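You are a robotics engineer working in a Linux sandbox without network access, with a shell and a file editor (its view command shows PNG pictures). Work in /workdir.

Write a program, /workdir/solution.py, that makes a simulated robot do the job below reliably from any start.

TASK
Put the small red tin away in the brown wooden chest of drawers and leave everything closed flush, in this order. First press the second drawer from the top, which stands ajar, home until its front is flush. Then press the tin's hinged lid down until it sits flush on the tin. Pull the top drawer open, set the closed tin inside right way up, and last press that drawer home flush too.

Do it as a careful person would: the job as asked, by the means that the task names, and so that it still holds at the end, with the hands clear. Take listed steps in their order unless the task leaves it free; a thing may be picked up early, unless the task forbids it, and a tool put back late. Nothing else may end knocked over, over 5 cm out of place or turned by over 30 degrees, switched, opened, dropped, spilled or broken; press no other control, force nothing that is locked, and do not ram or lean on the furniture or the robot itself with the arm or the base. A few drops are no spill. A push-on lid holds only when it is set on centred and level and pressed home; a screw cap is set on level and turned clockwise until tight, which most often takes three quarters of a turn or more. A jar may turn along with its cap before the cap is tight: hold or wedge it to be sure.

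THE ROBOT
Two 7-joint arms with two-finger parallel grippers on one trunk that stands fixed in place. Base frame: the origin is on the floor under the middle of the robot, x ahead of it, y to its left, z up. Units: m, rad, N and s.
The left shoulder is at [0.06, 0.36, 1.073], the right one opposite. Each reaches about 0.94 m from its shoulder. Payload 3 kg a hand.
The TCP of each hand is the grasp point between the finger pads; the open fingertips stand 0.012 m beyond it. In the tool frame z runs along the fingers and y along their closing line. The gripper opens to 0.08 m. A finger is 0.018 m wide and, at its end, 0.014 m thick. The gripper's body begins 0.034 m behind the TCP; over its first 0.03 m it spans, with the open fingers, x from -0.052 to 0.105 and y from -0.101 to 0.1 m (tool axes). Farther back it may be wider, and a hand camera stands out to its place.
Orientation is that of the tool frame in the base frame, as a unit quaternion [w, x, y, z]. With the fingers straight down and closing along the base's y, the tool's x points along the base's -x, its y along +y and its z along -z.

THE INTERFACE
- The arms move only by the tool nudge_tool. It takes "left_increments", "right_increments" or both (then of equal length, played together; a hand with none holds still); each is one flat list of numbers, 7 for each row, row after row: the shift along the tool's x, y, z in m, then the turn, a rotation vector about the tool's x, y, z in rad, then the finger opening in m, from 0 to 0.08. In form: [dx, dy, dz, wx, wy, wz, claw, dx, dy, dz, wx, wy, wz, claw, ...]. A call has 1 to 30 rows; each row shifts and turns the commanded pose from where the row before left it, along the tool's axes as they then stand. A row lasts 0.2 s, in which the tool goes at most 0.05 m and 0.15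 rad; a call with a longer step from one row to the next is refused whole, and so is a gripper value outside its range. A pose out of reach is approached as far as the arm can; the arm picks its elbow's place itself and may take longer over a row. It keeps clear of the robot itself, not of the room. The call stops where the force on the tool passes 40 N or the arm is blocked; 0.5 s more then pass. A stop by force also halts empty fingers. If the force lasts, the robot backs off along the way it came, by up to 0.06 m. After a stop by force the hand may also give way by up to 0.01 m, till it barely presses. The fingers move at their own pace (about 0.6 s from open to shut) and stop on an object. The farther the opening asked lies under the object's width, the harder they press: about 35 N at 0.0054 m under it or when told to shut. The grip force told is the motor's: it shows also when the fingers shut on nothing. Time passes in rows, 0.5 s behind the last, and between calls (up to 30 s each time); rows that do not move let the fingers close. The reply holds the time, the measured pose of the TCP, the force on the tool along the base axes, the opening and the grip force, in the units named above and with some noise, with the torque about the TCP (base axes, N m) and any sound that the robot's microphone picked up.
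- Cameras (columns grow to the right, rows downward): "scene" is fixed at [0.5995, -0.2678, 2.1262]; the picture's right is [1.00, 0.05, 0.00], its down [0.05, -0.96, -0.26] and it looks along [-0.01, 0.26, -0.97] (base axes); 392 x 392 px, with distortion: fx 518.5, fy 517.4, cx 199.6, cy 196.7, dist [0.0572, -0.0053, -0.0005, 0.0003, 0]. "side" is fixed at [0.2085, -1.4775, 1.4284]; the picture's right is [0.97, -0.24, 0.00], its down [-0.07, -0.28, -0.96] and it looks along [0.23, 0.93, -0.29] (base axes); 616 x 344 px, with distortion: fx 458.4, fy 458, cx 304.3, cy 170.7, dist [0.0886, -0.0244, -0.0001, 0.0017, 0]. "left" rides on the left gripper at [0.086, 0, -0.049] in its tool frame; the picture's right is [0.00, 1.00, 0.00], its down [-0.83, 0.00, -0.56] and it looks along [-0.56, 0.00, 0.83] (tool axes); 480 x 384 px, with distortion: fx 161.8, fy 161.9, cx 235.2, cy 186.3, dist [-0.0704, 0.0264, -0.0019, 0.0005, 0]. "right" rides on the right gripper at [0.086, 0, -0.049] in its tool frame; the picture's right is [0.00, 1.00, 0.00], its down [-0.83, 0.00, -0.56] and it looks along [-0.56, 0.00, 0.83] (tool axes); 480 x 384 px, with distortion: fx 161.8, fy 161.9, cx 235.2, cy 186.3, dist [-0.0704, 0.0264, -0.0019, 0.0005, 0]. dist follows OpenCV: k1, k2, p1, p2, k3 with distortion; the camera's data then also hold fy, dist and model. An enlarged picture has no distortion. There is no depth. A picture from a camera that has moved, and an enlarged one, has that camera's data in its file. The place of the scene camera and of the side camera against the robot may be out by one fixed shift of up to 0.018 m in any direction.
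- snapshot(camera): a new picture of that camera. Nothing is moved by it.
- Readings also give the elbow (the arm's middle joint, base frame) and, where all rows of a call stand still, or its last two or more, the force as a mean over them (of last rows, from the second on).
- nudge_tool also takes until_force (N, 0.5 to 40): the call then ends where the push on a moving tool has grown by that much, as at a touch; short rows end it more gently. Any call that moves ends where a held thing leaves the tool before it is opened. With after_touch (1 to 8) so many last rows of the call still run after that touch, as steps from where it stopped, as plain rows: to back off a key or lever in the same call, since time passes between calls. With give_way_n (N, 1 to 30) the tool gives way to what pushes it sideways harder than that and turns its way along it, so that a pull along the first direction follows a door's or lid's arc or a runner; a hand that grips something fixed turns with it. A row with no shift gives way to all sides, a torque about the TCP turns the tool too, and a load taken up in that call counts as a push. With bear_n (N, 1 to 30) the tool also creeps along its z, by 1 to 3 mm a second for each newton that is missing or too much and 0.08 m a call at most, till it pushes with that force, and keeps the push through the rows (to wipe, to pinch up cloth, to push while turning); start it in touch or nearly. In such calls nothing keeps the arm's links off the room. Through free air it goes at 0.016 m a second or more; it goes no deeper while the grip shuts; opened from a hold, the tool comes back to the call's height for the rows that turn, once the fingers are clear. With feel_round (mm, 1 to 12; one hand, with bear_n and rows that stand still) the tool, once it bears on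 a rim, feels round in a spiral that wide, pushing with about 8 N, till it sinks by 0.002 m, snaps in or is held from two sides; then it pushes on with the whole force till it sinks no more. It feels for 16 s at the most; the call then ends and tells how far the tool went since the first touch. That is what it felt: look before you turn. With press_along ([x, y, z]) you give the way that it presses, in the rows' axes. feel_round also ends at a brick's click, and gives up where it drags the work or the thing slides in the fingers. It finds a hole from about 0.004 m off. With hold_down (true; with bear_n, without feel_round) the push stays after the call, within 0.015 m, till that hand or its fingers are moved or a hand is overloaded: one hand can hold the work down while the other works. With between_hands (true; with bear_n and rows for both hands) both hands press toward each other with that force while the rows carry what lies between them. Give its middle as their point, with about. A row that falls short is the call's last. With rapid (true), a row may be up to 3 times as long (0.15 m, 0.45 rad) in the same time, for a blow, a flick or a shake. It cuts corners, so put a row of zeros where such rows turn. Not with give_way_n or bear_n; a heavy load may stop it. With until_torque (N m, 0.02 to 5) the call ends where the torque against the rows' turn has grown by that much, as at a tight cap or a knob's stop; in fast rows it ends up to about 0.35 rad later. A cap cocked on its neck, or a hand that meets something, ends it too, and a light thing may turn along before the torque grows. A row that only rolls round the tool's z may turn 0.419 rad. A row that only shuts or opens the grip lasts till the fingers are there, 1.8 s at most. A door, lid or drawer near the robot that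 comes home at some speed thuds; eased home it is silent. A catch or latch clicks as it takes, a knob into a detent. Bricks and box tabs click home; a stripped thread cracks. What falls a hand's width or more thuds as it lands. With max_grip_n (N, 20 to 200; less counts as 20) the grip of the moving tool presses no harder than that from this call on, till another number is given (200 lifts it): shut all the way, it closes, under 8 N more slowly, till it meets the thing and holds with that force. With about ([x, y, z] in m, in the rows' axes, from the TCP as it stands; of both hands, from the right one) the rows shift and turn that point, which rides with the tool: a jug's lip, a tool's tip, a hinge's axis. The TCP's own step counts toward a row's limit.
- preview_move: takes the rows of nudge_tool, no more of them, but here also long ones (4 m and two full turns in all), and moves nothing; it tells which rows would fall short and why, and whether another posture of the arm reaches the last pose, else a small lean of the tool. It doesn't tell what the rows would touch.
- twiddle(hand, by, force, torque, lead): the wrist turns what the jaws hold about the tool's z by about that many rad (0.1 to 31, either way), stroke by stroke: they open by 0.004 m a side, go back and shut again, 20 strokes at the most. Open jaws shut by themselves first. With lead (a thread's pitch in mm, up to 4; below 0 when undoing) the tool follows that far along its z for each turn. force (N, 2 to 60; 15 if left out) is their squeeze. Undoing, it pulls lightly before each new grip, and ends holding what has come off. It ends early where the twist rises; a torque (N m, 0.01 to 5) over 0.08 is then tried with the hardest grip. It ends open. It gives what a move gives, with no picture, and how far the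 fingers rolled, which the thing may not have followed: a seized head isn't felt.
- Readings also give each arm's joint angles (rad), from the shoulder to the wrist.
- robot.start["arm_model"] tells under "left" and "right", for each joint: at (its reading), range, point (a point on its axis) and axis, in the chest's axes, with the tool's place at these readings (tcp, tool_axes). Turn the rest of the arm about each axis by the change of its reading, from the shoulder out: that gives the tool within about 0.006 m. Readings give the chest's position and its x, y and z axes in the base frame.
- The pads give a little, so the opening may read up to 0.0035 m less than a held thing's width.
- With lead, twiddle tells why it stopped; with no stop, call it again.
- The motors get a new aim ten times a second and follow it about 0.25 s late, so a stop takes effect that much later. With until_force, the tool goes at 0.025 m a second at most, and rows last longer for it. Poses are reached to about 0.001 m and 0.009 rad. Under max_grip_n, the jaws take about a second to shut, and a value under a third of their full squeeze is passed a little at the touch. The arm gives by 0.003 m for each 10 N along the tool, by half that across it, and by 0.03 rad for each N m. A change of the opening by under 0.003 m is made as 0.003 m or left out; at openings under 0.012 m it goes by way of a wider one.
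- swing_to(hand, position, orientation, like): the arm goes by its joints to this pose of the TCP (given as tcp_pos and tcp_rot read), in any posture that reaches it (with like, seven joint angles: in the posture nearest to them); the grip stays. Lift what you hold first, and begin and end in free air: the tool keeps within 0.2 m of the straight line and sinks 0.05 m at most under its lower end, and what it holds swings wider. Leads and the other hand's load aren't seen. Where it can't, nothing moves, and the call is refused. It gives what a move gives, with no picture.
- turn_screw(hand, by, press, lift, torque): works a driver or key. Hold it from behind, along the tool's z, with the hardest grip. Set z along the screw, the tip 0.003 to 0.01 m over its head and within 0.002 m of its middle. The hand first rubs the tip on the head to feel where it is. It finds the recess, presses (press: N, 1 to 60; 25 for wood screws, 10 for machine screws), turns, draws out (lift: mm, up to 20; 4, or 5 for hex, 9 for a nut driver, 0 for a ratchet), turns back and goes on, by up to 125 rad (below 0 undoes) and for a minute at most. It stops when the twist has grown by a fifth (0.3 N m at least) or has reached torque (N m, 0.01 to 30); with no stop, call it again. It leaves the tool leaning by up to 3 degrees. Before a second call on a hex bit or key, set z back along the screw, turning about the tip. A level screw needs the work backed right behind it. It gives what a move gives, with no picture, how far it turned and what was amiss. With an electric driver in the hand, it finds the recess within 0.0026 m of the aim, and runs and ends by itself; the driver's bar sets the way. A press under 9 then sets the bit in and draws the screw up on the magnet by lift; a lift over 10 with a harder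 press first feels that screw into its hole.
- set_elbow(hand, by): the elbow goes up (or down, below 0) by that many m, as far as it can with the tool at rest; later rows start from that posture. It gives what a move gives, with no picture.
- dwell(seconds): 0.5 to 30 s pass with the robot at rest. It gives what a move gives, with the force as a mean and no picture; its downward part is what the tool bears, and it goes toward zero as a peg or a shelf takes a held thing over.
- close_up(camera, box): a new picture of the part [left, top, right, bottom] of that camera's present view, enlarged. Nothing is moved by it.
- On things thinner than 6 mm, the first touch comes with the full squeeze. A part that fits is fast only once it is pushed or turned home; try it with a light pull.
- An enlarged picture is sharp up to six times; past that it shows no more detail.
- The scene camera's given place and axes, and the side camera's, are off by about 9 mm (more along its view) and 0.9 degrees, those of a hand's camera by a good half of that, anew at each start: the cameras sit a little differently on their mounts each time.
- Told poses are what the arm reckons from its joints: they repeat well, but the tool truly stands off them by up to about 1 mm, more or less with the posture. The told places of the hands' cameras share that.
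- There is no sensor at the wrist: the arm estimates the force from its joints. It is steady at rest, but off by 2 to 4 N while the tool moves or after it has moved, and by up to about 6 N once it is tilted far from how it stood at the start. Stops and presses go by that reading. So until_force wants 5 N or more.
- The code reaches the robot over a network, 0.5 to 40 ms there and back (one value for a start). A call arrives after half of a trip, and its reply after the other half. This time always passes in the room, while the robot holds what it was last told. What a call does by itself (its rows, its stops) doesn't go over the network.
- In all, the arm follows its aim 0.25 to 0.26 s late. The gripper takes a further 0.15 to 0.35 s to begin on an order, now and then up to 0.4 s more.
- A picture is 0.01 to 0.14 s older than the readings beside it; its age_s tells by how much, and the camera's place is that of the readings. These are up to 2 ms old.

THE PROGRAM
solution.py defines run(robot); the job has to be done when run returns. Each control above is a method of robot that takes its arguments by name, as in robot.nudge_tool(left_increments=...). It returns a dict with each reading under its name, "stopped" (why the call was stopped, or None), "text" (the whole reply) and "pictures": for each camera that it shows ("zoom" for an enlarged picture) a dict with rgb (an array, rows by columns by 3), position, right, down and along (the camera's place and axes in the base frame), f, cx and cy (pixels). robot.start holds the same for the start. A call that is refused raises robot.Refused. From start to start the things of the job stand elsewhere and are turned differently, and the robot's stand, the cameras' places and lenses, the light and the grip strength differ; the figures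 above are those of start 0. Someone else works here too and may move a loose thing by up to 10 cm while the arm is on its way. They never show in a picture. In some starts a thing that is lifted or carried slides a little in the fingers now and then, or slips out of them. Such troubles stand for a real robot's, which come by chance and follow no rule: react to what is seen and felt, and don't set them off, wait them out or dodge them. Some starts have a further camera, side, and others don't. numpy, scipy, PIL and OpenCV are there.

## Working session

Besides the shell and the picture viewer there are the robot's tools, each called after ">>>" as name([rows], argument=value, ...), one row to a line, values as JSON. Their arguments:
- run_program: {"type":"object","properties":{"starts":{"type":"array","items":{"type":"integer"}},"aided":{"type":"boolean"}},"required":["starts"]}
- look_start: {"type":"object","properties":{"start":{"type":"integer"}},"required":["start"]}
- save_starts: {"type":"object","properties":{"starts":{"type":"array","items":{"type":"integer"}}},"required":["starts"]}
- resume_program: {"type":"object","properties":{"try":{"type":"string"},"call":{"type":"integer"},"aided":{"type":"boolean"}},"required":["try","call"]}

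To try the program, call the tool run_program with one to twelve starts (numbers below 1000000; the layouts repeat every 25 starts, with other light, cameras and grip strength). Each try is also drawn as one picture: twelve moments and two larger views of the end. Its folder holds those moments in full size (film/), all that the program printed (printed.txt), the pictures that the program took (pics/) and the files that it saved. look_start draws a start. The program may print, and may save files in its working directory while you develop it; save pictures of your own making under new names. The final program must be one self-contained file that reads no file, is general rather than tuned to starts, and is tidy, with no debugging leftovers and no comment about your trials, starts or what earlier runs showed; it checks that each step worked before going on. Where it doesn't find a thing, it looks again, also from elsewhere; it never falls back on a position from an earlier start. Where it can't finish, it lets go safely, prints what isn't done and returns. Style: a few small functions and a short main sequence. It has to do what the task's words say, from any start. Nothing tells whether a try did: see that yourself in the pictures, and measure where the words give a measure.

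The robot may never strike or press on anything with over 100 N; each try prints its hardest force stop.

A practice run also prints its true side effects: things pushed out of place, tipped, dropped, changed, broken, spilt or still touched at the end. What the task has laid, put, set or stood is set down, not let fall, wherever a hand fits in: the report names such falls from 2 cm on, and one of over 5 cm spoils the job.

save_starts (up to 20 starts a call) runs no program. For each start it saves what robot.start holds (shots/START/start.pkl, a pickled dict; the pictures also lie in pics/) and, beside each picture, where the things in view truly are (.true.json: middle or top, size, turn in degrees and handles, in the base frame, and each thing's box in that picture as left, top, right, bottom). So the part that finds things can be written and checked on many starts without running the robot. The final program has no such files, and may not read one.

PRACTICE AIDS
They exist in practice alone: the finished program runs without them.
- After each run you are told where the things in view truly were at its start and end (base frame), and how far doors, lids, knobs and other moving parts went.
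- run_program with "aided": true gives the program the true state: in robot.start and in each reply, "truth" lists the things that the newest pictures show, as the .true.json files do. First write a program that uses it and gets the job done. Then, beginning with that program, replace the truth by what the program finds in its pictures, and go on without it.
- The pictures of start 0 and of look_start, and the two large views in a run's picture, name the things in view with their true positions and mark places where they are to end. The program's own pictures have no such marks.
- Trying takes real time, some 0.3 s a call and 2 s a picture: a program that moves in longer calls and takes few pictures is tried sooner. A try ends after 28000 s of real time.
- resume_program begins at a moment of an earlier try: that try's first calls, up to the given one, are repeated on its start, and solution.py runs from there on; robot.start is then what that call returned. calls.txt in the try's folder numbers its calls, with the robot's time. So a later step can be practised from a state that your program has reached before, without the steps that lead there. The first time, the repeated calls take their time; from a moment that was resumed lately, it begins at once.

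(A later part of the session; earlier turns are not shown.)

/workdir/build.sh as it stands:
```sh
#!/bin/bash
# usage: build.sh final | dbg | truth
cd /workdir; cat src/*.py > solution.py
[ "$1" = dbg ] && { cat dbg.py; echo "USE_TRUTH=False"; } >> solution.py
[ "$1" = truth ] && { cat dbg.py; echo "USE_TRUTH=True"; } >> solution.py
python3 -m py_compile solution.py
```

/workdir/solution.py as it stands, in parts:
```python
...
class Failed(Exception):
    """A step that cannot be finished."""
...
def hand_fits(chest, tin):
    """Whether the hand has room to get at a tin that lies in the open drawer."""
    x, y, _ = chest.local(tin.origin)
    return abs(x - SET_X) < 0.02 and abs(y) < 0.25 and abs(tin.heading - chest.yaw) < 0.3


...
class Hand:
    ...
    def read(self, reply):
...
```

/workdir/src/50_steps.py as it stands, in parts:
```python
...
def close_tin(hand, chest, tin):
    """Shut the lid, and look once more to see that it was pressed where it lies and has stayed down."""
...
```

```bash
cd /workdir && ./build.sh final && awk 'length>120{print FNR": "length}' solution.py; grep -c . solution.py; grep -n -E 'truth|pickle|open\(|print\(' solution.py; sed -n '228,330p' solution.py; sed -n '596,690p' solution.py
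```

```text
552
681:        print(f"Stopped: {trouble}. Not done: {'; '.join(undone) or 'park the arm'}.")

class Hand:
    """One arm with its gripper and camera, moved by poses in the base frame."""

    def __init__(self, robot, side):
        self.robot, self.side = robot, side
        self.shoulder = np.array(robot.start["arm_model"][side]["point"][1]) + robot.start["chest position"]
        self.claw, self.clicks, self.camera_offsets = OPEN, 0, []
        self.read(robot.start)

    def read(self, reply):
        w, x, y, z = reply[self.side + "_tcp_rot"]
        self.rot = Rotation.from_quat([x, y, z, w]).as_matrix()
        self.pos = np.array(reply[self.side + "_tcp_pos"])
        self.force = np.array(reply[self.side + "_force"])
        self.opening = reply[self.side + "_opening"]
        self.stopped = reply["stopped"]
        self.clicks += "click" in reply["text"]

    def send(self, rows, **options):
        for first in range(0, len(rows), 30):
            flat = [float(value) for row in rows[first:first + 30] for value in row]
            self.read(self.robot.nudge_tool(**{self.side + "_increments": flat}, **options))
            if self.stopped:
                return

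    def follow(self, points, rot=None, step=0.04, **options):
        """Go through the points in straight lines, reaching the orientation rot at the first."""
        here, axes, rows = self.pos, self.rot, []
        twist = Rotation.from_matrix(axes.T @ (axes if rot is None else rot)).as_rotvec()
        for point in points:
            count = int(max(np.linalg.norm(point - here) / step, np.linalg.norm(twist) / 0.12)) + 1
            for _ in range(count):
                rows.append([*(point - here) @ axes / count, *twist / count, self.claw])
                axes = axes @ Rotation.from_rotvec(twist / count).as_matrix()
            here, twist = point, np.zeros(3)
        self.send(rows, **options)

    def move(self, pos, rot=None):
        """Go straight to a pose through free air, and make sure of being there."""
        rot = self.rot if rot is None else rot
        for slack in (0.002, 0.002, 0.006):
            self.follow([pos], rot)
            if self.stopped:
                raise Failed(f"the {self.side} arm was stopped on its way: {self.stopped}")
            if np.linalg.norm(self.pos - pos) < slack and np.linalg.norm(self.rot - rot) < 15 * slack:
                return
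        raise Failed(f"the {self.side} arm does not reach {np.round(pos, 3)}")

    def feel(self, pos):
        """Go slowly toward pos until something is touched; tell whether it was."""
        self.follow([pos], step=0.004, until_force=6)
        return bool(self.stopped)

    def swing(self, pos, rot=DOWN, posture=DOWN_POSTURE):
        """Rise over everything at hand on the chest, then go to a pose in the given posture of the arm."""
        if self.pos[2] < CLEAR_Z - 0.01:
            near = self.shoulder + (self.pos - self.shoulder) * min(1.0, 0.68 / self.distance(self.pos))
            self.move(at_height(near, CLEAR_Z))
        x, y, z, w = Rotation.from_matrix(rot).as_quat().tolist()
        for higher in (0.0, 0.015, 0.03, 0.045, 0.06):
            try:
                self.read(self.robot.swing_to(hand=self.side, position=(pos + UP * higher).tolist(),
                                              orientation=[w, x, y, z], like=posture))
            except self.robot.Refused:
                self.follow([(2 * self.pos + self.shoulder + READY) / 3])
                continue
            if self.stopped:
                raise Failed(f"the {self.side} arm was stopped in a swing: {self.stopped}")
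            return
        raise Failed(f"the {self.side} arm finds no way to {np.round(pos, 3)}")

    def rest(self):
        self.send([[0, 0, 0, 0, 0, 0, self.claw]] * 2)

    def grip(self, opening):
        if opening != self.claw:
            self.claw = opening
            self.rest()

    def holds_tin(self):
        return self.claw == SHUT and abs(self.opening - 2 * TIN_HALF_Y) < 0.012

    def look(self):
        """A new view, the camera's told place corrected by where the open pads have stood in the views so far."""
        view = View(self.robot.snapshot(camera=self.side)["pictures"][self.side])
        seen = pad_middle(view, self.pos + np.outer((-0.5, 0.5), self.rot[:, 1]) * PAD_SPAN)
        if self.claw == OPEN and seen is not None:
            self.camera_offsets.append(PAD_MIDDLE - (seen - self.pos) @ self.rot)
        if self.camera_offsets:
            view.position += self.rot @ np.median(self.camera_offsets, axis=0)
        return view

    def distance(self, pos):
        return np.linalg.norm((pos - self.shoulder)[:2])

    def downward(self, pos, yaw):
        """Fingers down and turned by yaw, leaning out from the shoulder no more than it takes to reach pos."""
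        dx, dy, dz = pos - self.shoulder
        for lean in np.radians(np.arange(0, 41, 2)):
            wrist = complex(np.hypot(dx, dy), dz) - complex(*WRIST_TO_TCP) * np.exp(1j * lean)
            if abs(wrist) < WRIST_REACH:
                break
                hand.grip(SHUT)
                if hand.holds_tin():
                    return -tin.axes[:, 1] @ hand.rot
                hand.grip(OPEN)
            hand.move(hand.pos + UP * 0.05)
    raise Failed("the tin could not be picked up")


def carry(hand, point, rot, step):
    """Carry the tin to a pose; tell whether it is still in the fingers."""
    for _ in range(2):
        hand.follow([point], rot, step)
        if hand.stopped:
            hand.rest()
        if not hand.holds_tin():
            return False
        if np.linalg.norm(hand.pos - point) < 0.01:
            return True
    raise Failed("the way into the drawer is blocked")


def set_down(hand, chest, tab):
    """Carry the tin low over the top, lower it until it stands in the drawer, and let go; False if it slips out."""
    spot, square, low = chest.at((SET_X, 0, DRAWER_FLOOR_Z)), chest.axes @ DOWN, hand.pos[2] + 0.02
    stands = (carry(hand, at_height(hand.pos, low), hand.rot, 0.01)
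              and carry(hand, at_height(spot, low), square, 0.025)
              and carry(hand, spot + UP * (GRASP_HEIGHT + 0.04), square, 0.025)
              and hand.feel(spot) and hand.holds_tin())
    hand.grip(OPEN)
    if stands:
        hand.feel(spot + UP * GRASP_HEIGHT)     # a tin that has slid in the fingers hangs by its tab on a pad
    hand.follow([hand.pos + hand.rot @ tab * TAB_OUT])
    hand.move(at_height(hand.pos, max(TOP_Z, hand.pos[2]) + 0.06))
    return stands


def put_away(hand, chest, tin):
    """Set the tin in the open drawer and see that it stands there shut; start over wherever it slips out."""
    hand.swing(hand.shoulder + READY)
    for _ in range(5):
        stands = set_down(hand, chest, take_tin(hand, chest, tin))
        tin = tin_in(hand.look(), chest) or search_tin(hand, chest)
        if tin.in_drawer and tin.lid < LID_UP:
            if not stands and not tin.lettered:
                raise Failed("the tin slipped and does not lie right way up")
            if stands or not hand_fits(chest, tin):
                return
        tin = close_tin(hand, chest, tin)
    raise Failed("the tin keeps slipping out of the fingers")


# ---------------------------------------------------------------- the job

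def let_go(hand):
    """Stand the tin on what is under it if it is held, open the fingers and draw them back."""
    if hand.holds_tin():
        hand.feel(at_height(hand.pos, DRAWER_FLOOR_Z))
    hand.grip(OPEN)
    hand.follow([hand.pos - hand.rot[:, 2] * 0.08], step=0.004, until_force=10)


def run(robot):
    left, right = Hand(robot, "left"), Hand(robot, "right")
    undone = ["press the second drawer home", "shut the tin", "open the top drawer", "set the tin inside",
              "press the top drawer home"]
    try:
        left.move(left.shoulder + PARKED)
        chest, ajar = find_chest(right)
        face_front(right, chest, ajar)
        gauge_front(right, chest)
        press_drawer(right, chest, SECOND_DRAWER_Z + 0.03)
        undone.pop(0)
        right.swing(right.shoulder + READY)
        tin = close_tin(right, chest, search_tin(right, chest))
        undone.pop(0)
        out = open_drawer(right, chest)
        undone.pop(0)
        put_away(right, chest, tin)
        undone.pop(0)
        face_front(right, chest, out)
        press_drawer(right, chest, TOP_DRAWER_Z)
        undone.pop(0)
        right.swing(right.shoulder + PARKED)
    except (Failed, robot.Refused) as trouble:
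        let_go(right)
        print(f"Stopped: {trouble}. Not done: {'; '.join(undone) or 'park the arm'}.")
```

```bash
cd /workdir && python3 - <<'EOF'
p='src/50_steps.py'; s=open(p).read()
old=s[s.index("            if not stands and not tin.lettered:"):s.index("        tin = close_tin(hand, chest, tin)\n    raise Failed(\"the tin keeps")]
new='''            if stands:
                return
            if not tin.lettered:
                raise Failed("the tin slipped and does not lie right way up")
            if not hand_fits(chest, tin):
                print("Not set down: the tin slipped into the drawer, right way up but out of the hand's reach.")
                return
'''
s=s.replace(old,new); open(p,'w').write(s)
EOF
./build.sh final && awk 'length>120{print FNR": "length}' solution.py; md5sum solution.py; cp solution.py final_v1.py; ls runs | sed 's/.*start//' | sort -n | uniq | tr '\n' ' '
```

```text
02f9f14463e3f98353eb12f2d2becaea  solution.py
0 1 2 3 4 5 6 7 8 9 10 11 12 13 14 15 16 17 18 19 20 21 22 23 24 33 108 111 119 127 128 130 131 132 134 135 137 138 1014 1015 1016 1017 1018 1020 1021 1022 1023 1024 1025 1026 2003 2004 2008 2012 2019 2024 2033 
```

>>> run_program(starts=[3000,3001,3002,3003,3004,3005,3006,3007,3008,3009,3010,3011], aided=false)

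```text
start 3000: the program ran to its end; ended at 185 s after 102 calls; force stops 0; side effects: none; picture: runs/023_start3000/film.png
truly, at the start (base frame, m): chest second drawer middle [0.705, -0.06, 0.604], slid to 0.08 (shut 0.0, open 0.308); key tin lid middle [0.757, -0.285, 1.037], turned to 90.0 degrees (shut 0.0, open 100.0); chest top drawer middle [0.785, -0.06, 0.804], slid to 0.0 (shut 0.0, open 0.308); key tin middle [0.751, -0.254, 0.993], turned -170.0 degrees; door key middle [0.749, -0.241, 0.984], turned -170.0 degrees; door key middle [0.754, -0.267, 0.984], turned -170.0 degrees; motocross helmet middle [0.821, 0.446, 1.103], turned -128.0 degrees; letter middle [0.76, 0.08, 0.981], turned 12.0 degrees
truly, at the end (base frame, m): chest second drawer middle [0.785, -0.06, 0.604], slid to 0.0 (shut 0.0, open 0.308); key tin lid middle [0.793, -0.059, 0.782], turned to -0.0 degrees (shut 0.0, open 100.0); chest top drawer middle [0.785, -0.06, 0.804], slid to 0.0 (shut 0.0, open 0.308); key tin middle [0.793, -0.06, 0.767], turned 180.0 degrees
truly, parts that move: chest second drawer slides from 0 (shut) to 308 (open) mm: 80 at the start, -0 to 80 on the way, 0 at the end; key tin lid turns from 0 (shut) to 100 (open) degrees: 90 at the start, -0 to 90 on the way, -0 at the end; chest top drawer slides from 0 (shut) to 308 (open) mm: 0 at the start, 0 to 262.9 on the way, 0 at the end; chest third drawer slides from 0 (shut) to 308 (open) mm: 0 at the start, 0 to 0 on the way, 0 at the end

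start 3001: the program ran to its end; ended at 181 s after 107 calls; force stops 0; side effects: none; picture: runs/023_start3001/film.png
truly, at the start (base frame, m): chest second drawer middle [0.705, -0.06, 0.604], slid to 0.08 (shut 0.0, open 0.308); key tin lid middle [0.759, -0.139, 1.037], turned to 90.0 degrees (shut 0.0, open 100.0); chest top drawer middle [0.785, -0.06, 0.804], slid to 0.0 (shut 0.0, open 0.308); key tin middle [0.727, -0.144, 0.993], turned -82.0 degrees; door key middle [0.714, -0.145, 0.984], turned -82.0 degrees; door key middle [0.74, -0.142, 0.984], turned -82.0 degrees; motocross helmet middle [0.821, 0.446, 1.103], turned -128.0 degrees; letter middle [0.76, 0.08, 0.981], turned 12.0 degrees
truly, at the end (base frame, m): chest second drawer middle [0.785, -0.06, 0.604], slid to 0.0 (shut 0.0, open 0.308); key tin lid middle [0.788, -0.062, 0.782], turned to -0.0 degrees (shut 0.0, open 100.0); chest top drawer middle [0.785, -0.06, 0.804], slid to 0.0 (shut 0.0, open 0.308); key tin middle [0.788, -0.06, 0.767], turned 1.0 degrees
truly, parts that move: chest second drawer slides from 0 (shut) to 308 (open) mm: 80 at the start, -0 to 80 on the way, 0 at the end; key tin lid turns from 0 (shut) to 100 (open) degrees: 90 at the start, -0 to 90 on the way, -0 at the end; chest top drawer slides from 0 (shut) to 308 (open) mm: 0 at the start, 0 to 258.4 on the way, 0 at the end; chest third drawer slides from 0 (shut) to 308 (open) mm: 0 at the start, 0 to 0 on the way, 0 at the end

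start 3002: the program ran to its end; ended at 194 s after 112 calls; force stops 0; side effects: none; picture: runs/023_start3002/film.png
truly, at the start (base frame, m): chest second drawer middle [0.755, -0.06, 0.604], slid to 0.08 (shut 0.0, open 0.308); key tin lid middle [0.838, -0.161, 1.037], turned to 90.0 degrees (shut 0.0, open 100.0); chest top drawer middle [0.835, -0.06, 0.804], slid to 0.0 (shut 0.0, open 0.308); key tin middle [0.828, -0.13, 0.993], turned -162.0 degrees; door key middle [0.825, -0.117, 0.984], turned -162.0 degrees; door key middle [0.832, -0.142, 0.984], turned -162.0 degrees
truly, at the end (base frame, m): chest second drawer middle [0.835, -0.06, 0.604], slid to 0.0 (shut 0.0, open 0.308); key tin lid middle [0.835, -0.054, 0.782], turned to -0.0 degrees (shut 0.0, open 100.0); chest top drawer middle [0.835, -0.06, 0.804], slid to 0.0 (shut 0.0, open 0.308); key tin middle [0.835, -0.055, 0.767], turned -179.0 degrees
truly, parts that move: chest second drawer slides from 0 (shut) to 308 (open) mm: 80 at the start, -0 to 80 on the way, 0 at the end; key tin lid turns from 0 (shut) to 100 (open) degrees: 90 at the start, -0 to 90 on the way, -0 at the end; chest top drawer slides from 0 (shut) to 308 (open) mm: 0 at the start, 0 to 255.5 on the way, 0 at the end; chest third drawer slides from 0 (shut) to 308 (open) mm: 0 at the start, 0 to 0 on the way, 0 at the end

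start 3003: the program ran to its end; ended at 189 s after 113 calls; force stops 0; side effects: none; picture: runs/023_start3003/film.png
truly, at the start (base frame, m): chest second drawer middle [0.755, -0.11, 0.604], slid to 0.08 (shut 0.0, open 0.308); key tin lid middle [0.811, -0.285, 1.037], turned to 90.0 degrees (shut 0.0, open 100.0); chest top drawer middle [0.835, -0.11, 0.804], slid to 0.0 (shut 0.0, open 0.308); key tin middle [0.825, -0.256, 0.993], turned 154.0 degrees; motocross helmet middle [0.871, 0.396, 1.103], turned -128.0 degrees; letter middle [0.81, 0.03, 0.981], turned 12.0 degrees; door key middle [0.82, -0.268, 0.984], turned 154.0 degrees; door key middle [0.831, -0.245, 0.984], turned 154.0 degrees
truly, at the end (base frame, m): chest second drawer middle [0.835, -0.11, 0.604], slid to 0.0 (shut 0.0, open 0.308); key tin lid middle [0.837, -0.111, 0.782], turned to -0.0 degrees (shut 0.0, open 100.0); chest top drawer middle [0.835, -0.11, 0.804], slid to 0.0 (shut 0.0, open 0.308); key tin middle [0.837, -0.112, 0.767], turned -179.0 degrees
truly, parts that move: chest second drawer slides from 0 (shut) to 308 (open) mm: 80 at the start, -0 to 80 on the way, 0 at the end; key tin lid turns from 0 (shut) to 100 (open) degrees: 90 at the start, -0 to 90 on the way, -0 at the end; chest top drawer slides from 0 (shut) to 308 (open) mm: 0 at the start, 0 to 257.8 on the way, 0 at the end; chest third drawer slides from 0 (shut) to 308 (open) mm: 0 at the start, 0 to 0 on the way, 0 at the end

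start 3004: the program ran to its end; ended at 182 s after 102 calls; force stops 0; side effects: none; picture: runs/023_start3004/film.png
truly, at the start (base frame, m): chest second drawer middle [0.655, -0.16, 0.604], slid to 0.08 (shut 0.0, open 0.308); key tin lid middle [0.64, -0.378, 1.037], turned to 90.0 degrees (shut 0.0, open 100.0); chest top drawer middle [0.735, -0.16, 0.804], slid to 0.0 (shut 0.0, open 0.308); key tin middle [0.672, -0.374, 0.993], turned 97.0 degrees; motocross helmet middle [0.771, 0.346, 1.103], turned -128.0 degrees; door key middle [0.685, -0.373, 0.984], turned 97.0 degrees; letter middle [0.71, -0.02, 0.981], turned 12.0 degrees
truly, at the end (base frame, m): chest second drawer middle [0.735, -0.16, 0.604], slid to 0.0 (shut 0.0, open 0.308); key tin lid middle [0.735, -0.161, 0.782], turned to -0.0 degrees (shut 0.0, open 100.0); chest top drawer middle [0.735, -0.16, 0.804], slid to 0.0 (shut 0.0, open 0.308); key tin middle [0.735, -0.162, 0.767], turned -180.0 degrees
truly, parts that move: chest second drawer slides from 0 (shut) to 308 (open) mm: 80 at the start, -0 to 80 on the way, 0 at the end; key tin lid turns from 0 (shut) to 100 (open) degrees: 90 at the start, -0 to 90 on the way, -0 at the end; chest top drawer slides from 0 (shut) to 308 (open) mm: 0 at the start, 0 to 258 on the way, 0 at the end; chest third drawer slides from 0 (shut) to 308 (open) mm: 0 at the start, 0 to 0 on the way, 0 at the end

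start 3005: the program ran to its end; ended at 202 s after 118 calls; force stops 0; side effects: none; picture: runs/023_start3005/film.png
truly, at the start (base frame, m): chest second drawer middle [0.705, -0.11, 0.604], slid to 0.08 (shut 0.0, open 0.308); key tin lid middle [0.855, -0.215, 1.037], turned to 90.0 degrees (shut 0.0, open 100.0); chest top drawer middle [0.785, -0.11, 0.804], slid to 0.0 (shut 0.0, open 0.308); key tin middle [0.837, -0.241, 0.993], turned -35.0 degrees; door key middle [0.829, -0.251, 0.984], turned -35.0 degrees; door key middle [0.844, -0.23, 0.984], turned -35.0 degrees; letter middle [0.76, 0.03, 0.981], turned 12.0 degrees; motocross helmet middle [0.821, 0.396, 1.103], turned -128.0 degrees
truly, at the end (base frame, m): chest second drawer middle [0.785, -0.11, 0.604], slid to 0.0 (shut 0.0, open 0.308); key tin lid middle [0.789, -0.113, 0.782], turned to -0.0 degrees (shut 0.0, open 100.0); chest top drawer middle [0.785, -0.11, 0.804], slid to 0.0 (shut 0.0, open 0.308); key tin middle [0.789, -0.112, 0.767], turned 1.0 degrees
truly, parts that move: chest second drawer slides from 0 (shut) to 308 (open) mm: 80 at the start, -0 to 80 on the way, 0 at the end; key tin lid turns from 0 (shut) to 100 (open) degrees: 90 at the start, -0 to 90 on the way, -0 at the end; chest top drawer slides from 0 (shut) to 308 (open) mm: 0 at the start, 0 to 258.6 on the way, 0 at the end; chest third drawer slides from 0 (shut) to 308 (open) mm: 0 at the start, 0 to 0 on the way, 0 at the end

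start 3006: the program ran to its end; ended at 203 s after 118 calls; force stops 0; side effects: none; picture: runs/023_start3006/film.png
truly, at the start (base frame, m): chest second drawer middle [0.705, -0.01, 0.604], slid to 0.08 (shut 0.0, open 0.308); key tin lid middle [0.757, -0.129, 1.037], turned to 90.0 degrees (shut 0.0, open 100.0); chest top drawer middle [0.785, -0.01, 0.804], slid to 0.0 (shut 0.0, open 0.308); key tin middle [0.789, -0.128, 0.993], turned 93.0 degrees; door key middle [0.776, -0.129, 0.984], turned 93.0 degrees; door key middle [0.802, -0.128, 0.984], turned 93.0 degrees; motocross helmet middle [0.821, 0.496, 1.103], turned -128.0 degrees
truly, at the end (base frame, m): chest second drawer middle [0.785, -0.01, 0.604], slid to 0.0 (shut 0.0, open 0.308); key tin lid middle [0.787, -0.002, 0.782], turned to -0.0 degrees (shut 0.0, open 100.0); chest top drawer middle [0.785, -0.01, 0.804], slid to 0.0 (shut 0.0, open 0.308); key tin middle [0.787, -0.003, 0.767], turned -180.0 degrees
truly, parts that move: chest second drawer slides from 0 (shut) to 308 (open) mm: 80 at the start, -0 to 80 on the way, 0 at the end; key tin lid turns from 0 (shut) to 100 (open) degrees: 90 at the start, -0 to 90 on the way, -0 at the end; chest top drawer slides from 0 (shut) to 308 (open) mm: 0 at the start, 0 to 259.2 on the way, 0 at the end; chest third drawer slides from 0 (shut) to 308 (open) mm: 0 at the start, 0 to 0 on the way, 0 at the end

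start 3007: the program ran to its end; ended at 182 s after 108 calls; force stops 0; side effects: none; picture: runs/023_start3007/film.png
truly, at the start (base frame, m): chest second drawer middle [0.705, -0.11, 0.604], slid to 0.08 (shut 0.0, open 0.308); key tin lid middle [0.802, -0.272, 1.037], turned to 90.0 degrees (shut 0.0, open 100.0); chest top drawer middle [0.785, -0.11, 0.804], slid to 0.0 (shut 0.0, open 0.308); key tin middle [0.801, -0.304, 0.993], turned -2.0 degrees; motocross helmet middle [0.821, 0.396, 1.103], turned -128.0 degrees; letter middle [0.76, 0.03, 0.981], turned 12.0 degrees; door key middle [0.801, -0.291, 0.984], turned -2.0 degrees; door key middle [0.8, -0.317, 0.984], turned -2.0 degrees
truly, at the end (base frame, m): chest second drawer middle [0.785, -0.11, 0.604], slid to 0.0 (shut 0.0, open 0.308); key tin lid middle [0.786, -0.114, 0.782], turned to -0.0 degrees (shut 0.0, open 100.0); chest top drawer middle [0.785, -0.11, 0.804], slid to 0.0 (shut 0.0, open 0.308); key tin middle [0.786, -0.113, 0.767], turned 0.0 degrees
truly, parts that move: chest second drawer slides from 0 (shut) to 308 (open) mm: 80 at the start, -0 to 80 on the way, 0 at the end; key tin lid turns from 0 (shut) to 100 (open) degrees: 90 at the start, -0 to 90 on the way, -0 at the end; chest top drawer slides from 0 (shut) to 308 (open) mm: 0 at the start, 0 to 256.2 on the way, 0 at the end; chest third drawer slides from 0 (shut) to 308 (open) mm: 0 at the start, 0 to 0 on the way, 0 at the end

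start 3008: the program ran to its end; ended at 205 s after 122 calls; force stops 0; side effects: none; picture: runs/023_start3008/film.png
truly, at the start (base frame, m): chest second drawer middle [0.655, 0.24, 0.604], slid to 0.08 (shut 0.0, open 0.308); key tin lid middle [0.743, 0.04, 1.037], turned to 90.0 degrees (shut 0.0, open 100.0); chest top drawer middle [0.735, 0.24, 0.804], slid to 0.0 (shut 0.0, open 0.308); key tin middle [0.761, 0.066, 0.993], turned 145.0 degrees; letter middle [0.71, 0.38, 0.981], turned 12.0 degrees; door key middle [0.754, 0.055, 0.984], turned 145.0 degrees; door key middle [0.769, 0.076, 0.984], turned 145.0 degrees
truly, at the end (base frame, m): chest second drawer middle [0.735, 0.24, 0.604], slid to 0.0 (shut 0.0, open 0.308); key tin lid middle [0.743, 0.24, 0.782], turned to -0.0 degrees (shut 0.0, open 100.0); chest top drawer middle [0.735, 0.24, 0.804], slid to 0.0 (shut 0.0, open 0.308); key tin middle [0.743, 0.238, 0.767], turned -180.0 degrees
truly, parts that move: chest second drawer slides from 0 (shut) to 308 (open) mm: 80 at the start, -0 to 80 on the way, 0 at the end; key tin lid turns from 0 (shut) to 100 (open) degrees: 90 at the start, -0 to 90 on the way, -0 at the end; chest top drawer slides from 0 (shut) to 308 (open) mm: 0 at the start, 0 to 262.1 on the way, 0 at the end

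start 3009: the program ran to its end; ended at 206 s after 123 calls; force stops 0; side effects: none; picture: runs/023_start3009/film.png
truly, at the start (base frame, m): chest second drawer middle [0.705, -0.06, 0.604], slid to 0.08 (shut 0.0, open 0.308); key tin lid middle [0.816, -0.243, 1.037], turned to 90.0 degrees (shut 0.0, open 100.0); chest top drawer middle [0.785, -0.06, 0.804], slid to 0.0 (shut 0.0, open 0.308); key tin middle [0.838, -0.22, 0.993], turned 137.0 degrees; motocross helmet middle [0.821, 0.446, 1.103], turned -128.0 degrees; letter middle [0.76, 0.08, 0.981], turned 12.0 degrees
truly, at the end (base frame, m): chest second drawer middle [0.785, -0.06, 0.604], slid to 0.0 (shut 0.0, open 0.308); key tin lid middle [0.781, -0.06, 0.782], turned to -0.0 degrees (shut 0.0, open 100.0); chest top drawer middle [0.785, -0.06, 0.804], slid to 0.0 (shut 0.0, open 0.308); key tin middle [0.781, -0.061, 0.767], turned -179.0 degrees
truly, parts that move: chest second drawer slides from 0 (shut) to 308 (open) mm: 80 at the start, -0 to 80 on the way, 0 at the end; key tin lid turns from 0 (shut) to 100 (open) degrees: 90 at the start, -0 to 90 on the way, -0 at the end; chest top drawer slides from 0 (shut) to 308 (open) mm: 0 at the start, 0 to 252.6 on the way, 0 at the end; chest third drawer slides from 0 (shut) to 308 (open) mm: 0 at the start, 0 to 0 on the way, 0 at the end

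start 3010: the program ran to its end; ended at 188 s after 107 calls; force stops 0; side effects: none; picture: runs/023_start3010/film.png
truly, at the start (base frame, m): chest second drawer middle [0.705, -0.16, 0.604], slid to 0.08 (shut 0.0, open 0.308); key tin lid middle [0.782, -0.36, 1.037], turned to 90.0 degrees (shut 0.0, open 100.0); chest top drawer middle [0.785, -0.16, 0.804], slid to 0.0 (shut 0.0, open 0.308); key tin middle [0.754, -0.376, 0.993], turned -61.0 degrees; motocross helmet middle [0.821, 0.346, 1.103], turned -128.0 degrees; letter middle [0.76, -0.02, 0.981], turned 12.0 degrees; door key middle [0.742, -0.382, 0.984], turned -61.0 degrees; door key middle [0.765, -0.369, 0.984], turned -61.0 degrees
truly, at the end (base frame, m): chest second drawer middle [0.785, -0.16, 0.604], slid to 0.0 (shut 0.0, open 0.308); key tin lid middle [0.789, -0.161, 0.782], turned to -0.0 degrees (shut 0.0, open 100.0); chest top drawer middle [0.785, -0.16, 0.804], slid to 0.0 (shut 0.0, open 0.308); key tin middle [0.789, -0.16, 0.767], turned 0.0 degrees
truly, parts that move: chest second drawer slides from 0 (shut) to 308 (open) mm: 80 at the start, -0 to 80 on the way, 0 at the end; key tin lid turns from 0 (shut) to 100 (open) degrees: 90 at the start, -0 to 90 on the way, -0 at the end; chest top drawer slides from 0 (shut) to 308 (open) mm: 0 at the start, 0 to 257.6 on the way, 0 at the end; chest third drawer slides from 0 (shut) to 308 (open) mm: 0 at the start, 0 to 0 on the way, 0 at the end

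start 3011: the program ran to its end; ended at 185 s after 105 calls; force stops 0; side effects: none; picture: runs/023_start3011/film.png
truly, at the start (base frame, m): chest second drawer middle [0.705, -0.16, 0.604], slid to 0.08 (shut 0.0, open 0.308); key tin lid middle [0.774, -0.38, 1.037], turned to 90.0 degrees (shut 0.0, open 100.0); chest top drawer middle [0.785, -0.16, 0.804], slid to 0.0 (shut 0.0, open 0.308); key tin middle [0.783, -0.349, 0.993], turned 163.0 degrees; door key middle [0.78, -0.362, 0.984], turned 163.0 degrees; door key middle [0.787, -0.337, 0.984], turned 163.0 degrees; motocross helmet middle [0.821, 0.346, 1.103], turned -128.0 degrees
truly, at the end (base frame, m): chest second drawer middle [0.785, -0.16, 0.604], slid to 0.0 (shut 0.0, open 0.308); key tin lid middle [0.79, -0.158, 0.782], turned to -0.0 degrees (shut 0.0, open 100.0); chest top drawer middle [0.785, -0.16, 0.804], slid to 0.0 (shut 0.0, open 0.308); key tin middle [0.79, -0.159, 0.767], turned -180.0 degrees
truly, parts that move: chest second drawer slides from 0 (shut) to 308 (open) mm: 80 at the start, -0 to 80 on the way, 0 at the end; key tin lid turns from 0 (shut) to 100 (open) degrees: 90 at the start, -0 to 90 on the way, -0 at the end; chest top drawer slides from 0 (shut) to 308 (open) mm: 0 at the start, 0 to 261.3 on the way, 0 at the end; chest third drawer slides from 0 (shut) to 308 (open) mm: 0 at the start, 0 to 0 on the way, 0 at the end
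```

>>> run_program(starts=[3012,3013,3014,3015,3016,3017,3018], aided=false)

```text
start 3012: the program ran to its end; ended at 178 s after 111 calls; force stops 0; side effects: none; picture: runs/024_start3012/film.png
truly, at the start (base frame, m): chest second drawer middle [0.755, -0.16, 0.604], slid to 0.08 (shut 0.0, open 0.308); key tin lid middle [0.798, -0.38, 1.037], turned to 90.0 degrees (shut 0.0, open 100.0); chest top drawer middle [0.835, -0.16, 0.804], slid to 0.0 (shut 0.0, open 0.308); key tin middle [0.782, -0.352, 0.993], turned -150.0 degrees; motocross helmet middle [0.871, 0.346, 1.103], turned -128.0 degrees; door key middle [0.776, -0.341, 0.984], turned -150.0 degrees; letter middle [0.81, -0.02, 0.981], turned 12.0 degrees; door key middle [0.789, -0.363, 0.984], turned -150.0 degrees
truly, at the end (base frame, m): chest second drawer middle [0.835, -0.16, 0.604], slid to 0.0 (shut 0.0, open 0.308); key tin lid middle [0.84, -0.159, 0.782], turned to -0.0 degrees (shut 0.0, open 100.0); chest top drawer middle [0.835, -0.16, 0.804], slid to 0.0 (shut 0.0, open 0.308); key tin middle [0.84, -0.16, 0.767], turned -180.0 degrees
truly, parts that move: chest second drawer slides from 0 (shut) to 308 (open) mm: 80 at the start, -0 to 80 on the way, 0 at the end; key tin lid turns from 0 (shut) to 100 (open) degrees: 90 at the start, -0 to 90 on the way, -0 at the end; chest top drawer slides from 0 (shut) to 308 (open) mm: 0 at the start, 0 to 260.2 on the way, 0 at the end; chest third drawer slides from 0 (shut) to 308 (open) mm: 0 at the start, 0 to 0 on the way, 0 at the end

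start 3013: the program ran to its end; ended at 170 s after 102 calls; force stops 0; side effects: none; picture: runs/024_start3013/film.png
truly, at the start (base frame, m): chest second drawer middle [0.705, -0.16, 0.604], slid to 0.08 (shut 0.0, open 0.308); key tin lid middle [0.746, -0.38, 1.037], turned to 90.0 degrees (shut 0.0, open 100.0); chest top drawer middle [0.785, -0.16, 0.804], slid to 0.0 (shut 0.0, open 0.308); key tin middle [0.724, -0.357, 0.993], turned -137.0 degrees; door key middle [0.716, -0.347, 0.984], turned -137.0 degrees; door key middle [0.733, -0.366, 0.984], turned -137.0 degrees; letter middle [0.76, -0.02, 0.981], turned 12.0 degrees; motocross helmet middle [0.821, 0.346, 1.103], turned -128.0 degrees
truly, at the end (base frame, m): chest second drawer middle [0.785, -0.16, 0.604], slid to 0.0 (shut 0.0, open 0.308); key tin lid middle [0.789, -0.157, 0.782], turned to -0.0 degrees (shut 0.0, open 100.0); chest top drawer middle [0.785, -0.16, 0.804], slid to 0.0 (shut 0.0, open 0.308); key tin middle [0.789, -0.158, 0.767], turned 179.0 degrees
truly, parts that move: chest second drawer slides from 0 (shut) to 308 (open) mm: 80 at the start, -0 to 80 on the way, 0 at the end; key tin lid turns from 0 (shut) to 100 (open) degrees: 90 at the start, -0 to 90 on the way, -0 at the end; chest top drawer slides from 0 (shut) to 308 (open) mm: 0 at the start, 0 to 260.5 on the way, 0 at the end; chest third drawer slides from 0 (shut) to 308 (open) mm: 0 at the start, 0 to 0 on the way, 0 at the end

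start 3014: the program ran to its end; ended at 172 s after 102 calls; force stops 0; side effects: none; picture: runs/024_start3014/film.png
truly, at the start (base frame, m): chest second drawer middle [0.705, -0.11, 0.604], slid to 0.08 (shut 0.0, open 0.308); key tin lid middle [0.837, -0.308, 1.037], turned to 90.0 degrees (shut 0.0, open 100.0); chest top drawer middle [0.785, -0.11, 0.804], slid to 0.0 (shut 0.0, open 0.308); key tin middle [0.805, -0.303, 0.993], turned -98.0 degrees; motocross helmet middle [0.821, 0.396, 1.103], turned -128.0 degrees; letter middle [0.76, 0.03, 0.981], turned 12.0 degrees; door key middle [0.792, -0.301, 0.984], turned -98.0 degrees
truly, at the end (base frame, m): chest second drawer middle [0.785, -0.11, 0.604], slid to 0.0 (shut 0.0, open 0.308); key tin lid middle [0.786, -0.108, 0.782], turned to -0.0 degrees (shut 0.0, open 100.0); chest top drawer middle [0.785, -0.11, 0.804], slid to 0.0 (shut 0.0, open 0.308); key tin middle [0.786, -0.109, 0.767], turned -179.0 degrees
truly, parts that move: chest second drawer slides from 0 (shut) to 308 (open) mm: 80 at the start, -0 to 80 on the way, 0 at the end; key tin lid turns from 0 (shut) to 100 (open) degrees: 90 at the start, -0 to 90 on the way, -0 at the end; chest top drawer slides from 0 (shut) to 308 (open) mm: 0 at the start, 0 to 256.1 on the way, 0 at the end; chest third drawer slides from 0 (shut) to 308 (open) mm: 0 at the start, 0 to 0 on the way, 0 at the end

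start 3015: the program ran to its end; ended at 195 s after 111 calls; force stops 0; side effects: none; picture: runs/024_start3015/film.png
truly, at the start (base frame, m): chest second drawer middle [0.755, -0.06, 0.604], slid to 0.08 (shut 0.0, open 0.308); key tin lid middle [0.857, -0.18, 1.037], turned to 90.0 degrees (shut 0.0, open 100.0); chest top drawer middle [0.835, -0.06, 0.804], slid to 0.0 (shut 0.0, open 0.308); key tin middle [0.847, -0.21, 0.993], turned -19.0 degrees; door key middle [0.842, -0.222, 0.984], turned -19.0 degrees; door key middle [0.851, -0.198, 0.984], turned -19.0 degrees; motocross helmet middle [0.871, 0.446, 1.103], turned -128.0 degrees; letter middle [0.81, 0.08, 0.981], turned 12.0 degrees
truly, at the end (base frame, m): chest second drawer middle [0.835, -0.06, 0.604], slid to 0.0 (shut 0.0, open 0.308); key tin lid middle [0.839, -0.069, 0.782], turned to -0.0 degrees (shut 0.0, open 100.0); chest top drawer middle [0.835, -0.06, 0.804], slid to 0.0 (shut 0.0, open 0.308); key tin middle [0.839, -0.068, 0.767], turned 0.0 degrees
truly, parts that move: chest second drawer slides from 0 (shut) to 308 (open) mm: 80 at the start, -0 to 80 on the way, 0 at the end; key tin lid turns from 0 (shut) to 100 (open) degrees: 90 at the start, -0 to 90 on the way, -0 at the end; chest top drawer slides from 0 (shut) to 308 (open) mm: 0 at the start, 0 to 260 on the way, 0 at the end; chest third drawer slides from 0 (shut) to 308 (open) mm: 0 at the start, 0 to 0 on the way, 0 at the end

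start 3016: the program ran to its end; ended at 193 s after 110 calls; force stops 0; side effects: none; picture: runs/024_start3016/film.png
truly, at the start (base frame, m): chest second drawer middle [0.705, -0.11, 0.604], slid to 0.08 (shut 0.0, open 0.308); key tin lid middle [0.769, -0.217, 1.037], turned to 90.0 degrees (shut 0.0, open 100.0); chest top drawer middle [0.785, -0.11, 0.804], slid to 0.0 (shut 0.0, open 0.308); key tin middle [0.799, -0.207, 0.993], turned 108.0 degrees; door key middle [0.812, -0.204, 0.984], turned 108.0 degrees; letter middle [0.76, 0.03, 0.981], turned 12.0 degrees; motocross helmet middle [0.821, 0.396, 1.103], turned -128.0 degrees
truly, at the end (base frame, m): chest second drawer middle [0.785, -0.11, 0.604], slid to 0.0 (shut 0.0, open 0.308); key tin lid middle [0.789, -0.112, 0.782], turned to -0.0 degrees (shut 0.0, open 100.0); chest top drawer middle [0.785, -0.11, 0.804], slid to 0.0 (shut 0.0, open 0.308); key tin middle [0.789, -0.113, 0.767], turned 180.0 degrees
truly, parts that move: chest second drawer slides from 0 (shut) to 308 (open) mm: 80 at the start, -0 to 80 on the way, 0 at the end; key tin lid turns from 0 (shut) to 100 (open) degrees: 90 at the start, -0 to 90 on the way, -0 at the end; chest top drawer slides from 0 (shut) to 308 (open) mm: 0 at the start, 0 to 258.8 on the way, 0 at the end; chest third drawer slides from 0 (shut) to 308 (open) mm: 0 at the start, 0 to 0 on the way, 0 at the end

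start 3017: the program ran to its end; ended at 210 s after 125 calls; force stops 0; side effects: none; picture: runs/024_start3017/film.png
truly, at the start (base frame, m): chest second drawer middle [0.755, -0.11, 0.604], slid to 0.08 (shut 0.0, open 0.308); key tin lid middle [0.819, -0.308, 1.037], turned to 90.0 degrees (shut 0.0, open 100.0); chest top drawer middle [0.835, -0.11, 0.804], slid to 0.0 (shut 0.0, open 0.308); key tin middle [0.849, -0.319, 0.993], turned 70.0 degrees; motocross helmet middle [0.871, 0.396, 1.103], turned -128.0 degrees; door key middle [0.861, -0.324, 0.984], turned 70.0 degrees; letter middle [0.81, 0.03, 0.981], turned 12.0 degrees
truly, at the end (base frame, m): chest second drawer middle [0.835, -0.11, 0.604], slid to 0.0 (shut 0.0, open 0.308); key tin lid middle [0.829, -0.114, 0.782], turned to -0.0 degrees (shut 0.0, open 100.0); chest top drawer middle [0.835, -0.11, 0.804], slid to 0.0 (shut 0.0, open 0.308); key tin middle [0.829, -0.113, 0.767], turned 1.0 degrees
truly, parts that move: chest second drawer slides from 0 (shut) to 308 (open) mm: 80 at the start, -0 to 80 on the way, 0 at the end; key tin lid turns from 0 (shut) to 100 (open) degrees: 90 at the start, -0 to 90 on the way, -0 at the end; chest top drawer slides from 0 (shut) to 308 (open) mm: 0 at the start, 0 to 249 on the way, 0 at the end; chest third drawer slides from 0 (shut) to 308 (open) mm: 0 at the start, 0 to 0 on the way, 0 at the end

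start 3018: the program ran to its end; ended at 199 s after 119 calls; force stops 0; side effects: none; picture: runs/024_start3018/film.png
truly, at the start (base frame, m): chest second drawer middle [0.705, -0.11, 0.604], slid to 0.08 (shut 0.0, open 0.308); key tin lid middle [0.789, -0.292, 1.037], turned to 90.0 degrees (shut 0.0, open 100.0); chest top drawer middle [0.785, -0.11, 0.804], slid to 0.0 (shut 0.0, open 0.308); key tin middle [0.816, -0.275, 0.993], turned 121.0 degrees; door key middle [0.805, -0.282, 0.984], turned 121.0 degrees; door key middle [0.827, -0.269, 0.984], turned 121.0 degrees; motocross helmet middle [0.821, 0.396, 1.103], turned -128.0 degrees; letter middle [0.76, 0.03, 0.981], turned 12.0 degrees
truly, at the end (base frame, m): chest second drawer middle [0.785, -0.11, 0.604], slid to 0.0 (shut 0.0, open 0.308); key tin lid middle [0.788, -0.112, 0.782], turned to -0.0 degrees (shut 0.0, open 100.0); chest top drawer middle [0.785, -0.11, 0.804], slid to 0.0 (shut 0.0, open 0.308); key tin middle [0.788, -0.113, 0.767], turned -180.0 degrees
truly, parts that move: chest second drawer slides from 0 (shut) to 308 (open) mm: 80 at the start, -0 to 80 on the way, 0 at the end; key tin lid turns from 0 (shut) to 100 (open) degrees: 90 at the start, -0 to 90 on the way, -0 at the end; chest top drawer slides from 0 (shut) to 308 (open) mm: 0 at the start, 0 to 261.1 on the way, 0 at the end; chest third drawer slides from 0 (shut) to 308 (open) mm: 0 at the start, 0 to 0 on the way, 0 at the end
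```

>>> run_program(starts=[3019,3020,3021,3022,3023,3024], aided=false)

```text
start 3019: the program ran to its end; ended at 191 s after 112 calls; force stops 0; side effects: none; picture: runs/025_start3019/film.png
truly, at the start (base frame, m): chest second drawer middle [0.705, -0.06, 0.604], slid to 0.08 (shut 0.0, open 0.308); key tin lid middle [0.869, -0.186, 1.037], turned to 90.0 degrees (shut 0.0, open 100.0); chest top drawer middle [0.785, -0.06, 0.804], slid to 0.0 (shut 0.0, open 0.308); key tin middle [0.852, -0.213, 0.993], turned -32.0 degrees; motocross helmet middle [0.821, 0.446, 1.103], turned -128.0 degrees; door key middle [0.845, -0.224, 0.984], turned -32.0 degrees; door key middle [0.859, -0.202, 0.984], turned -32.0 degrees; letter middle [0.76, 0.08, 0.981], turned 12.0 degrees
truly, at the end (base frame, m): chest second drawer middle [0.785, -0.06, 0.604], slid to 0.0 (shut 0.0, open 0.308); key tin lid middle [0.788, -0.059, 0.782], turned to -0.0 degrees (shut 0.0, open 100.0); chest top drawer middle [0.785, -0.06, 0.804], slid to 0.0 (shut 0.0, open 0.308); key tin middle [0.788, -0.058, 0.767], turned 0.0 degrees
truly, parts that move: chest second drawer slides from 0 (shut) to 308 (open) mm: 80 at the start, -0 to 80 on the way, 0 at the end; key tin lid turns from 0 (shut) to 100 (open) degrees: 90 at the start, -0 to 90 on the way, -0 at the end; chest top drawer slides from 0 (shut) to 308 (open) mm: 0 at the start, 0 to 256.8 on the way, 0 at the end; chest third drawer slides from 0 (shut) to 308 (open) mm: 0 at the start, 0 to 0 on the way, 0 at the end

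start 3020: the program ran to its end; ended at 195 s after 119 calls; force stops 1, the hardest at 40 N; side effects: none; picture: runs/025_start3020/film.png
truly, at the start (base frame, m): chest second drawer middle [0.705, -0.11, 0.604], slid to 0.08 (shut 0.0, open 0.308); key tin lid middle [0.859, -0.299, 1.037], turned to 90.0 degrees (shut 0.0, open 100.0); chest top drawer middle [0.785, -0.11, 0.804], slid to 0.0 (shut 0.0, open 0.308); key tin middle [0.86, -0.267, 0.993], turned 179.0 degrees; motocross helmet middle [0.821, 0.396, 1.103], turned -128.0 degrees; letter middle [0.76, 0.03, 0.981], turned 12.0 degrees; door key middle [0.861, -0.254, 0.984], turned 179.0 degrees; door key middle [0.86, -0.28, 0.984], turned 179.0 degrees
truly, at the end (base frame, m): chest second drawer middle [0.785, -0.11, 0.604], slid to 0.0 (shut 0.0, open 0.308); key tin lid middle [0.783, -0.11, 0.782], turned to -0.0 degrees (shut 0.0, open 100.0); chest top drawer middle [0.785, -0.11, 0.804], slid to 0.0 (shut 0.0, open 0.308); key tin middle [0.783, -0.111, 0.767], turned -180.0 degrees
truly, parts that move: chest second drawer slides from 0 (shut) to 308 (open) mm: 80 at the start, -0 to 80 on the way, 0 at the end; key tin lid turns from 0 (shut) to 100 (open) degrees: 90 at the start, -0 to 90 on the way, -0 at the end; chest top drawer slides from 0 (shut) to 308 (open) mm: 0 at the start, 0 to 253.6 on the way, 0 at the end; chest third drawer slides from 0 (shut) to 308 (open) mm: 0 at the start, 0 to 0 on the way, 0 at the end

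start 3021: the program ran to its end; ended at 193 s after 118 calls; force stops 0; side effects: none; picture: runs/025_start3021/film.png
truly, at the start (base frame, m): chest second drawer middle [0.755, -0.06, 0.604], slid to 0.08 (shut 0.0, open 0.308); key tin lid middle [0.808, -0.233, 1.037], turned to 90.0 degrees (shut 0.0, open 100.0); chest top drawer middle [0.835, -0.06, 0.804], slid to 0.0 (shut 0.0, open 0.308); key tin middle [0.83, -0.256, 0.993], turned 44.0 degrees; motocross helmet middle [0.871, 0.446, 1.103], turned -128.0 degrees; door key middle [0.821, -0.247, 0.984], turned 44.0 degrees; door key middle [0.839, -0.266, 0.984], turned 44.0 degrees
truly, at the end (base frame, m): chest second drawer middle [0.835, -0.06, 0.604], slid to 0.0 (shut 0.0, open 0.308); key tin lid middle [0.832, -0.064, 0.782], turned to -0.0 degrees (shut 0.0, open 100.0); chest top drawer middle [0.835, -0.06, 0.804], slid to 0.0 (shut 0.0, open 0.308); key tin middle [0.832, -0.063, 0.767], turned 0.0 degrees
truly, parts that move: chest second drawer slides from 0 (shut) to 308 (open) mm: 80 at the start, -0 to 80 on the way, 0 at the end; key tin lid turns from 0 (shut) to 100 (open) degrees: 90 at the start, -0 to 90 on the way, -0 at the end; chest top drawer slides from 0 (shut) to 308 (open) mm: 0 at the start, 0 to 254 on the way, 0 at the end; chest third drawer slides from 0 (shut) to 308 (open) mm: 0 at the start, 0 to 0 on the way, 0 at the end

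start 3022: the program ran to its end; ended at 172 s after 102 calls; force stops 0; side effects: none; picture: runs/025_start3022/film.png
truly, at the start (base frame, m): chest second drawer middle [0.755, -0.11, 0.604], slid to 0.08 (shut 0.0, open 0.308); key tin lid middle [0.813, -0.276, 1.037], turned to 90.0 degrees (shut 0.0, open 100.0); chest top drawer middle [0.835, -0.11, 0.804], slid to 0.0 (shut 0.0, open 0.308); key tin middle [0.784, -0.262, 0.993], turned -116.0 degrees; door key middle [0.773, -0.256, 0.984], turned -116.0 degrees; door key middle [0.796, -0.267, 0.984], turned -116.0 degrees; motocross helmet middle [0.871, 0.396, 1.103], turned -128.0 degrees; letter middle [0.81, 0.03, 0.981], turned 12.0 degrees
truly, at the end (base frame, m): chest second drawer middle [0.835, -0.11, 0.604], slid to 0.0 (shut 0.0, open 0.308); key tin lid middle [0.832, -0.109, 0.782], turned to -0.0 degrees (shut 0.0, open 100.0); chest top drawer middle [0.835, -0.11, 0.804], slid to 0.0 (shut 0.0, open 0.308); key tin middle [0.832, -0.11, 0.767], turned -179.0 degrees
truly, parts that move: chest second drawer slides from 0 (shut) to 308 (open) mm: 80 at the start, -0 to 80 on the way, 0 at the end; key tin lid turns from 0 (shut) to 100 (open) degrees: 90 at the start, -0 to 90 on the way, -0 at the end; chest top drawer slides from 0 (shut) to 308 (open) mm: 0 at the start, 0 to 253.8 on the way, 0 at the end; chest third drawer slides from 0 (shut) to 308 (open) mm: 0 at the start, 0 to 0 on the way, 0 at the end

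start 3023: the program ran to its end; ended at 180 s after 106 calls; force stops 0; side effects: none; picture: runs/025_start3023/film.png
truly, at the start (base frame, m): chest second drawer middle [0.705, -0.01, 0.604], slid to 0.08 (shut 0.0, open 0.308); key tin lid middle [0.825, -0.19, 1.037], turned to 90.0 degrees (shut 0.0, open 100.0); chest top drawer middle [0.785, -0.01, 0.804], slid to 0.0 (shut 0.0, open 0.308); key tin middle [0.795, -0.18, 0.993], turned -108.0 degrees; motocross helmet middle [0.821, 0.496, 1.103], turned -128.0 degrees; letter middle [0.76, 0.13, 0.981], turned 12.0 degrees; door key middle [0.783, -0.175, 0.984], turned -108.0 degrees; door key middle [0.808, -0.184, 0.984], turned -108.0 degrees
truly, at the end (base frame, m): chest second drawer middle [0.785, -0.01, 0.604], slid to 0.0 (shut 0.0, open 0.308); key tin lid middle [0.783, -0.008, 0.782], turned to -0.0 degrees (shut 0.0, open 100.0); chest top drawer middle [0.785, -0.01, 0.804], slid to 0.0 (shut 0.0, open 0.308); key tin middle [0.783, -0.009, 0.767], turned -179.0 degrees
truly, parts that move: chest second drawer slides from 0 (shut) to 308 (open) mm: 80 at the start, -0 to 80 on the way, 0 at the end; key tin lid turns from 0 (shut) to 100 (open) degrees: 90 at the start, -0 to 90 on the way, -0 at the end; chest top drawer slides from 0 (shut) to 308 (open) mm: 0 at the start, 0 to 253.8 on the way, 0 at the end; chest third drawer slides from 0 (shut) to 308 (open) mm: 0 at the start, 0 to 0 on the way, 0 at the end

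start 3024: the program ran to its end; ended at 194 s after 113 calls; force stops 0; side effects: none; picture: runs/025_start3024/film.png
truly, at the start (base frame, m): chest second drawer middle [0.805, -0.11, 0.604], slid to 0.08 (shut 0.0, open 0.308); key tin lid middle [0.867, -0.357, 1.037], turned to 90.0 degrees (shut 0.0, open 100.0); chest top drawer middle [0.885, -0.11, 0.804], slid to 0.0 (shut 0.0, open 0.308); key tin middle [0.872, -0.325, 0.993], turned 170.0 degrees; motocross helmet middle [0.921, 0.396, 1.103], turned -128.0 degrees; letter middle [0.86, 0.03, 0.981], turned 12.0 degrees
truly, at the end (base frame, m): chest second drawer middle [0.885, -0.11, 0.604], slid to 0.0 (shut 0.0, open 0.308); key tin lid middle [0.893, -0.103, 0.782], turned to -0.0 degrees (shut 0.0, open 100.0); chest top drawer middle [0.885, -0.11, 0.804], slid to 0.0 (shut 0.0, open 0.308); key tin middle [0.893, -0.105, 0.767], turned 180.0 degrees
truly, parts that move: chest second drawer slides from 0 (shut) to 308 (open) mm: 80 at the start, -0 to 80 on the way, 0 at the end; key tin lid turns from 0 (shut) to 100 (open) degrees: 90 at the start, -0 to 90 on the way, -0 at the end; chest top drawer slides from 0 (shut) to 308 (open) mm: 0 at the start, 0 to 262.7 on the way, 0 at the end; chest third drawer slides from 0 (shut) to 308 (open) mm: 0 at the start, 0 to 0 on the way, 0 at the end
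```

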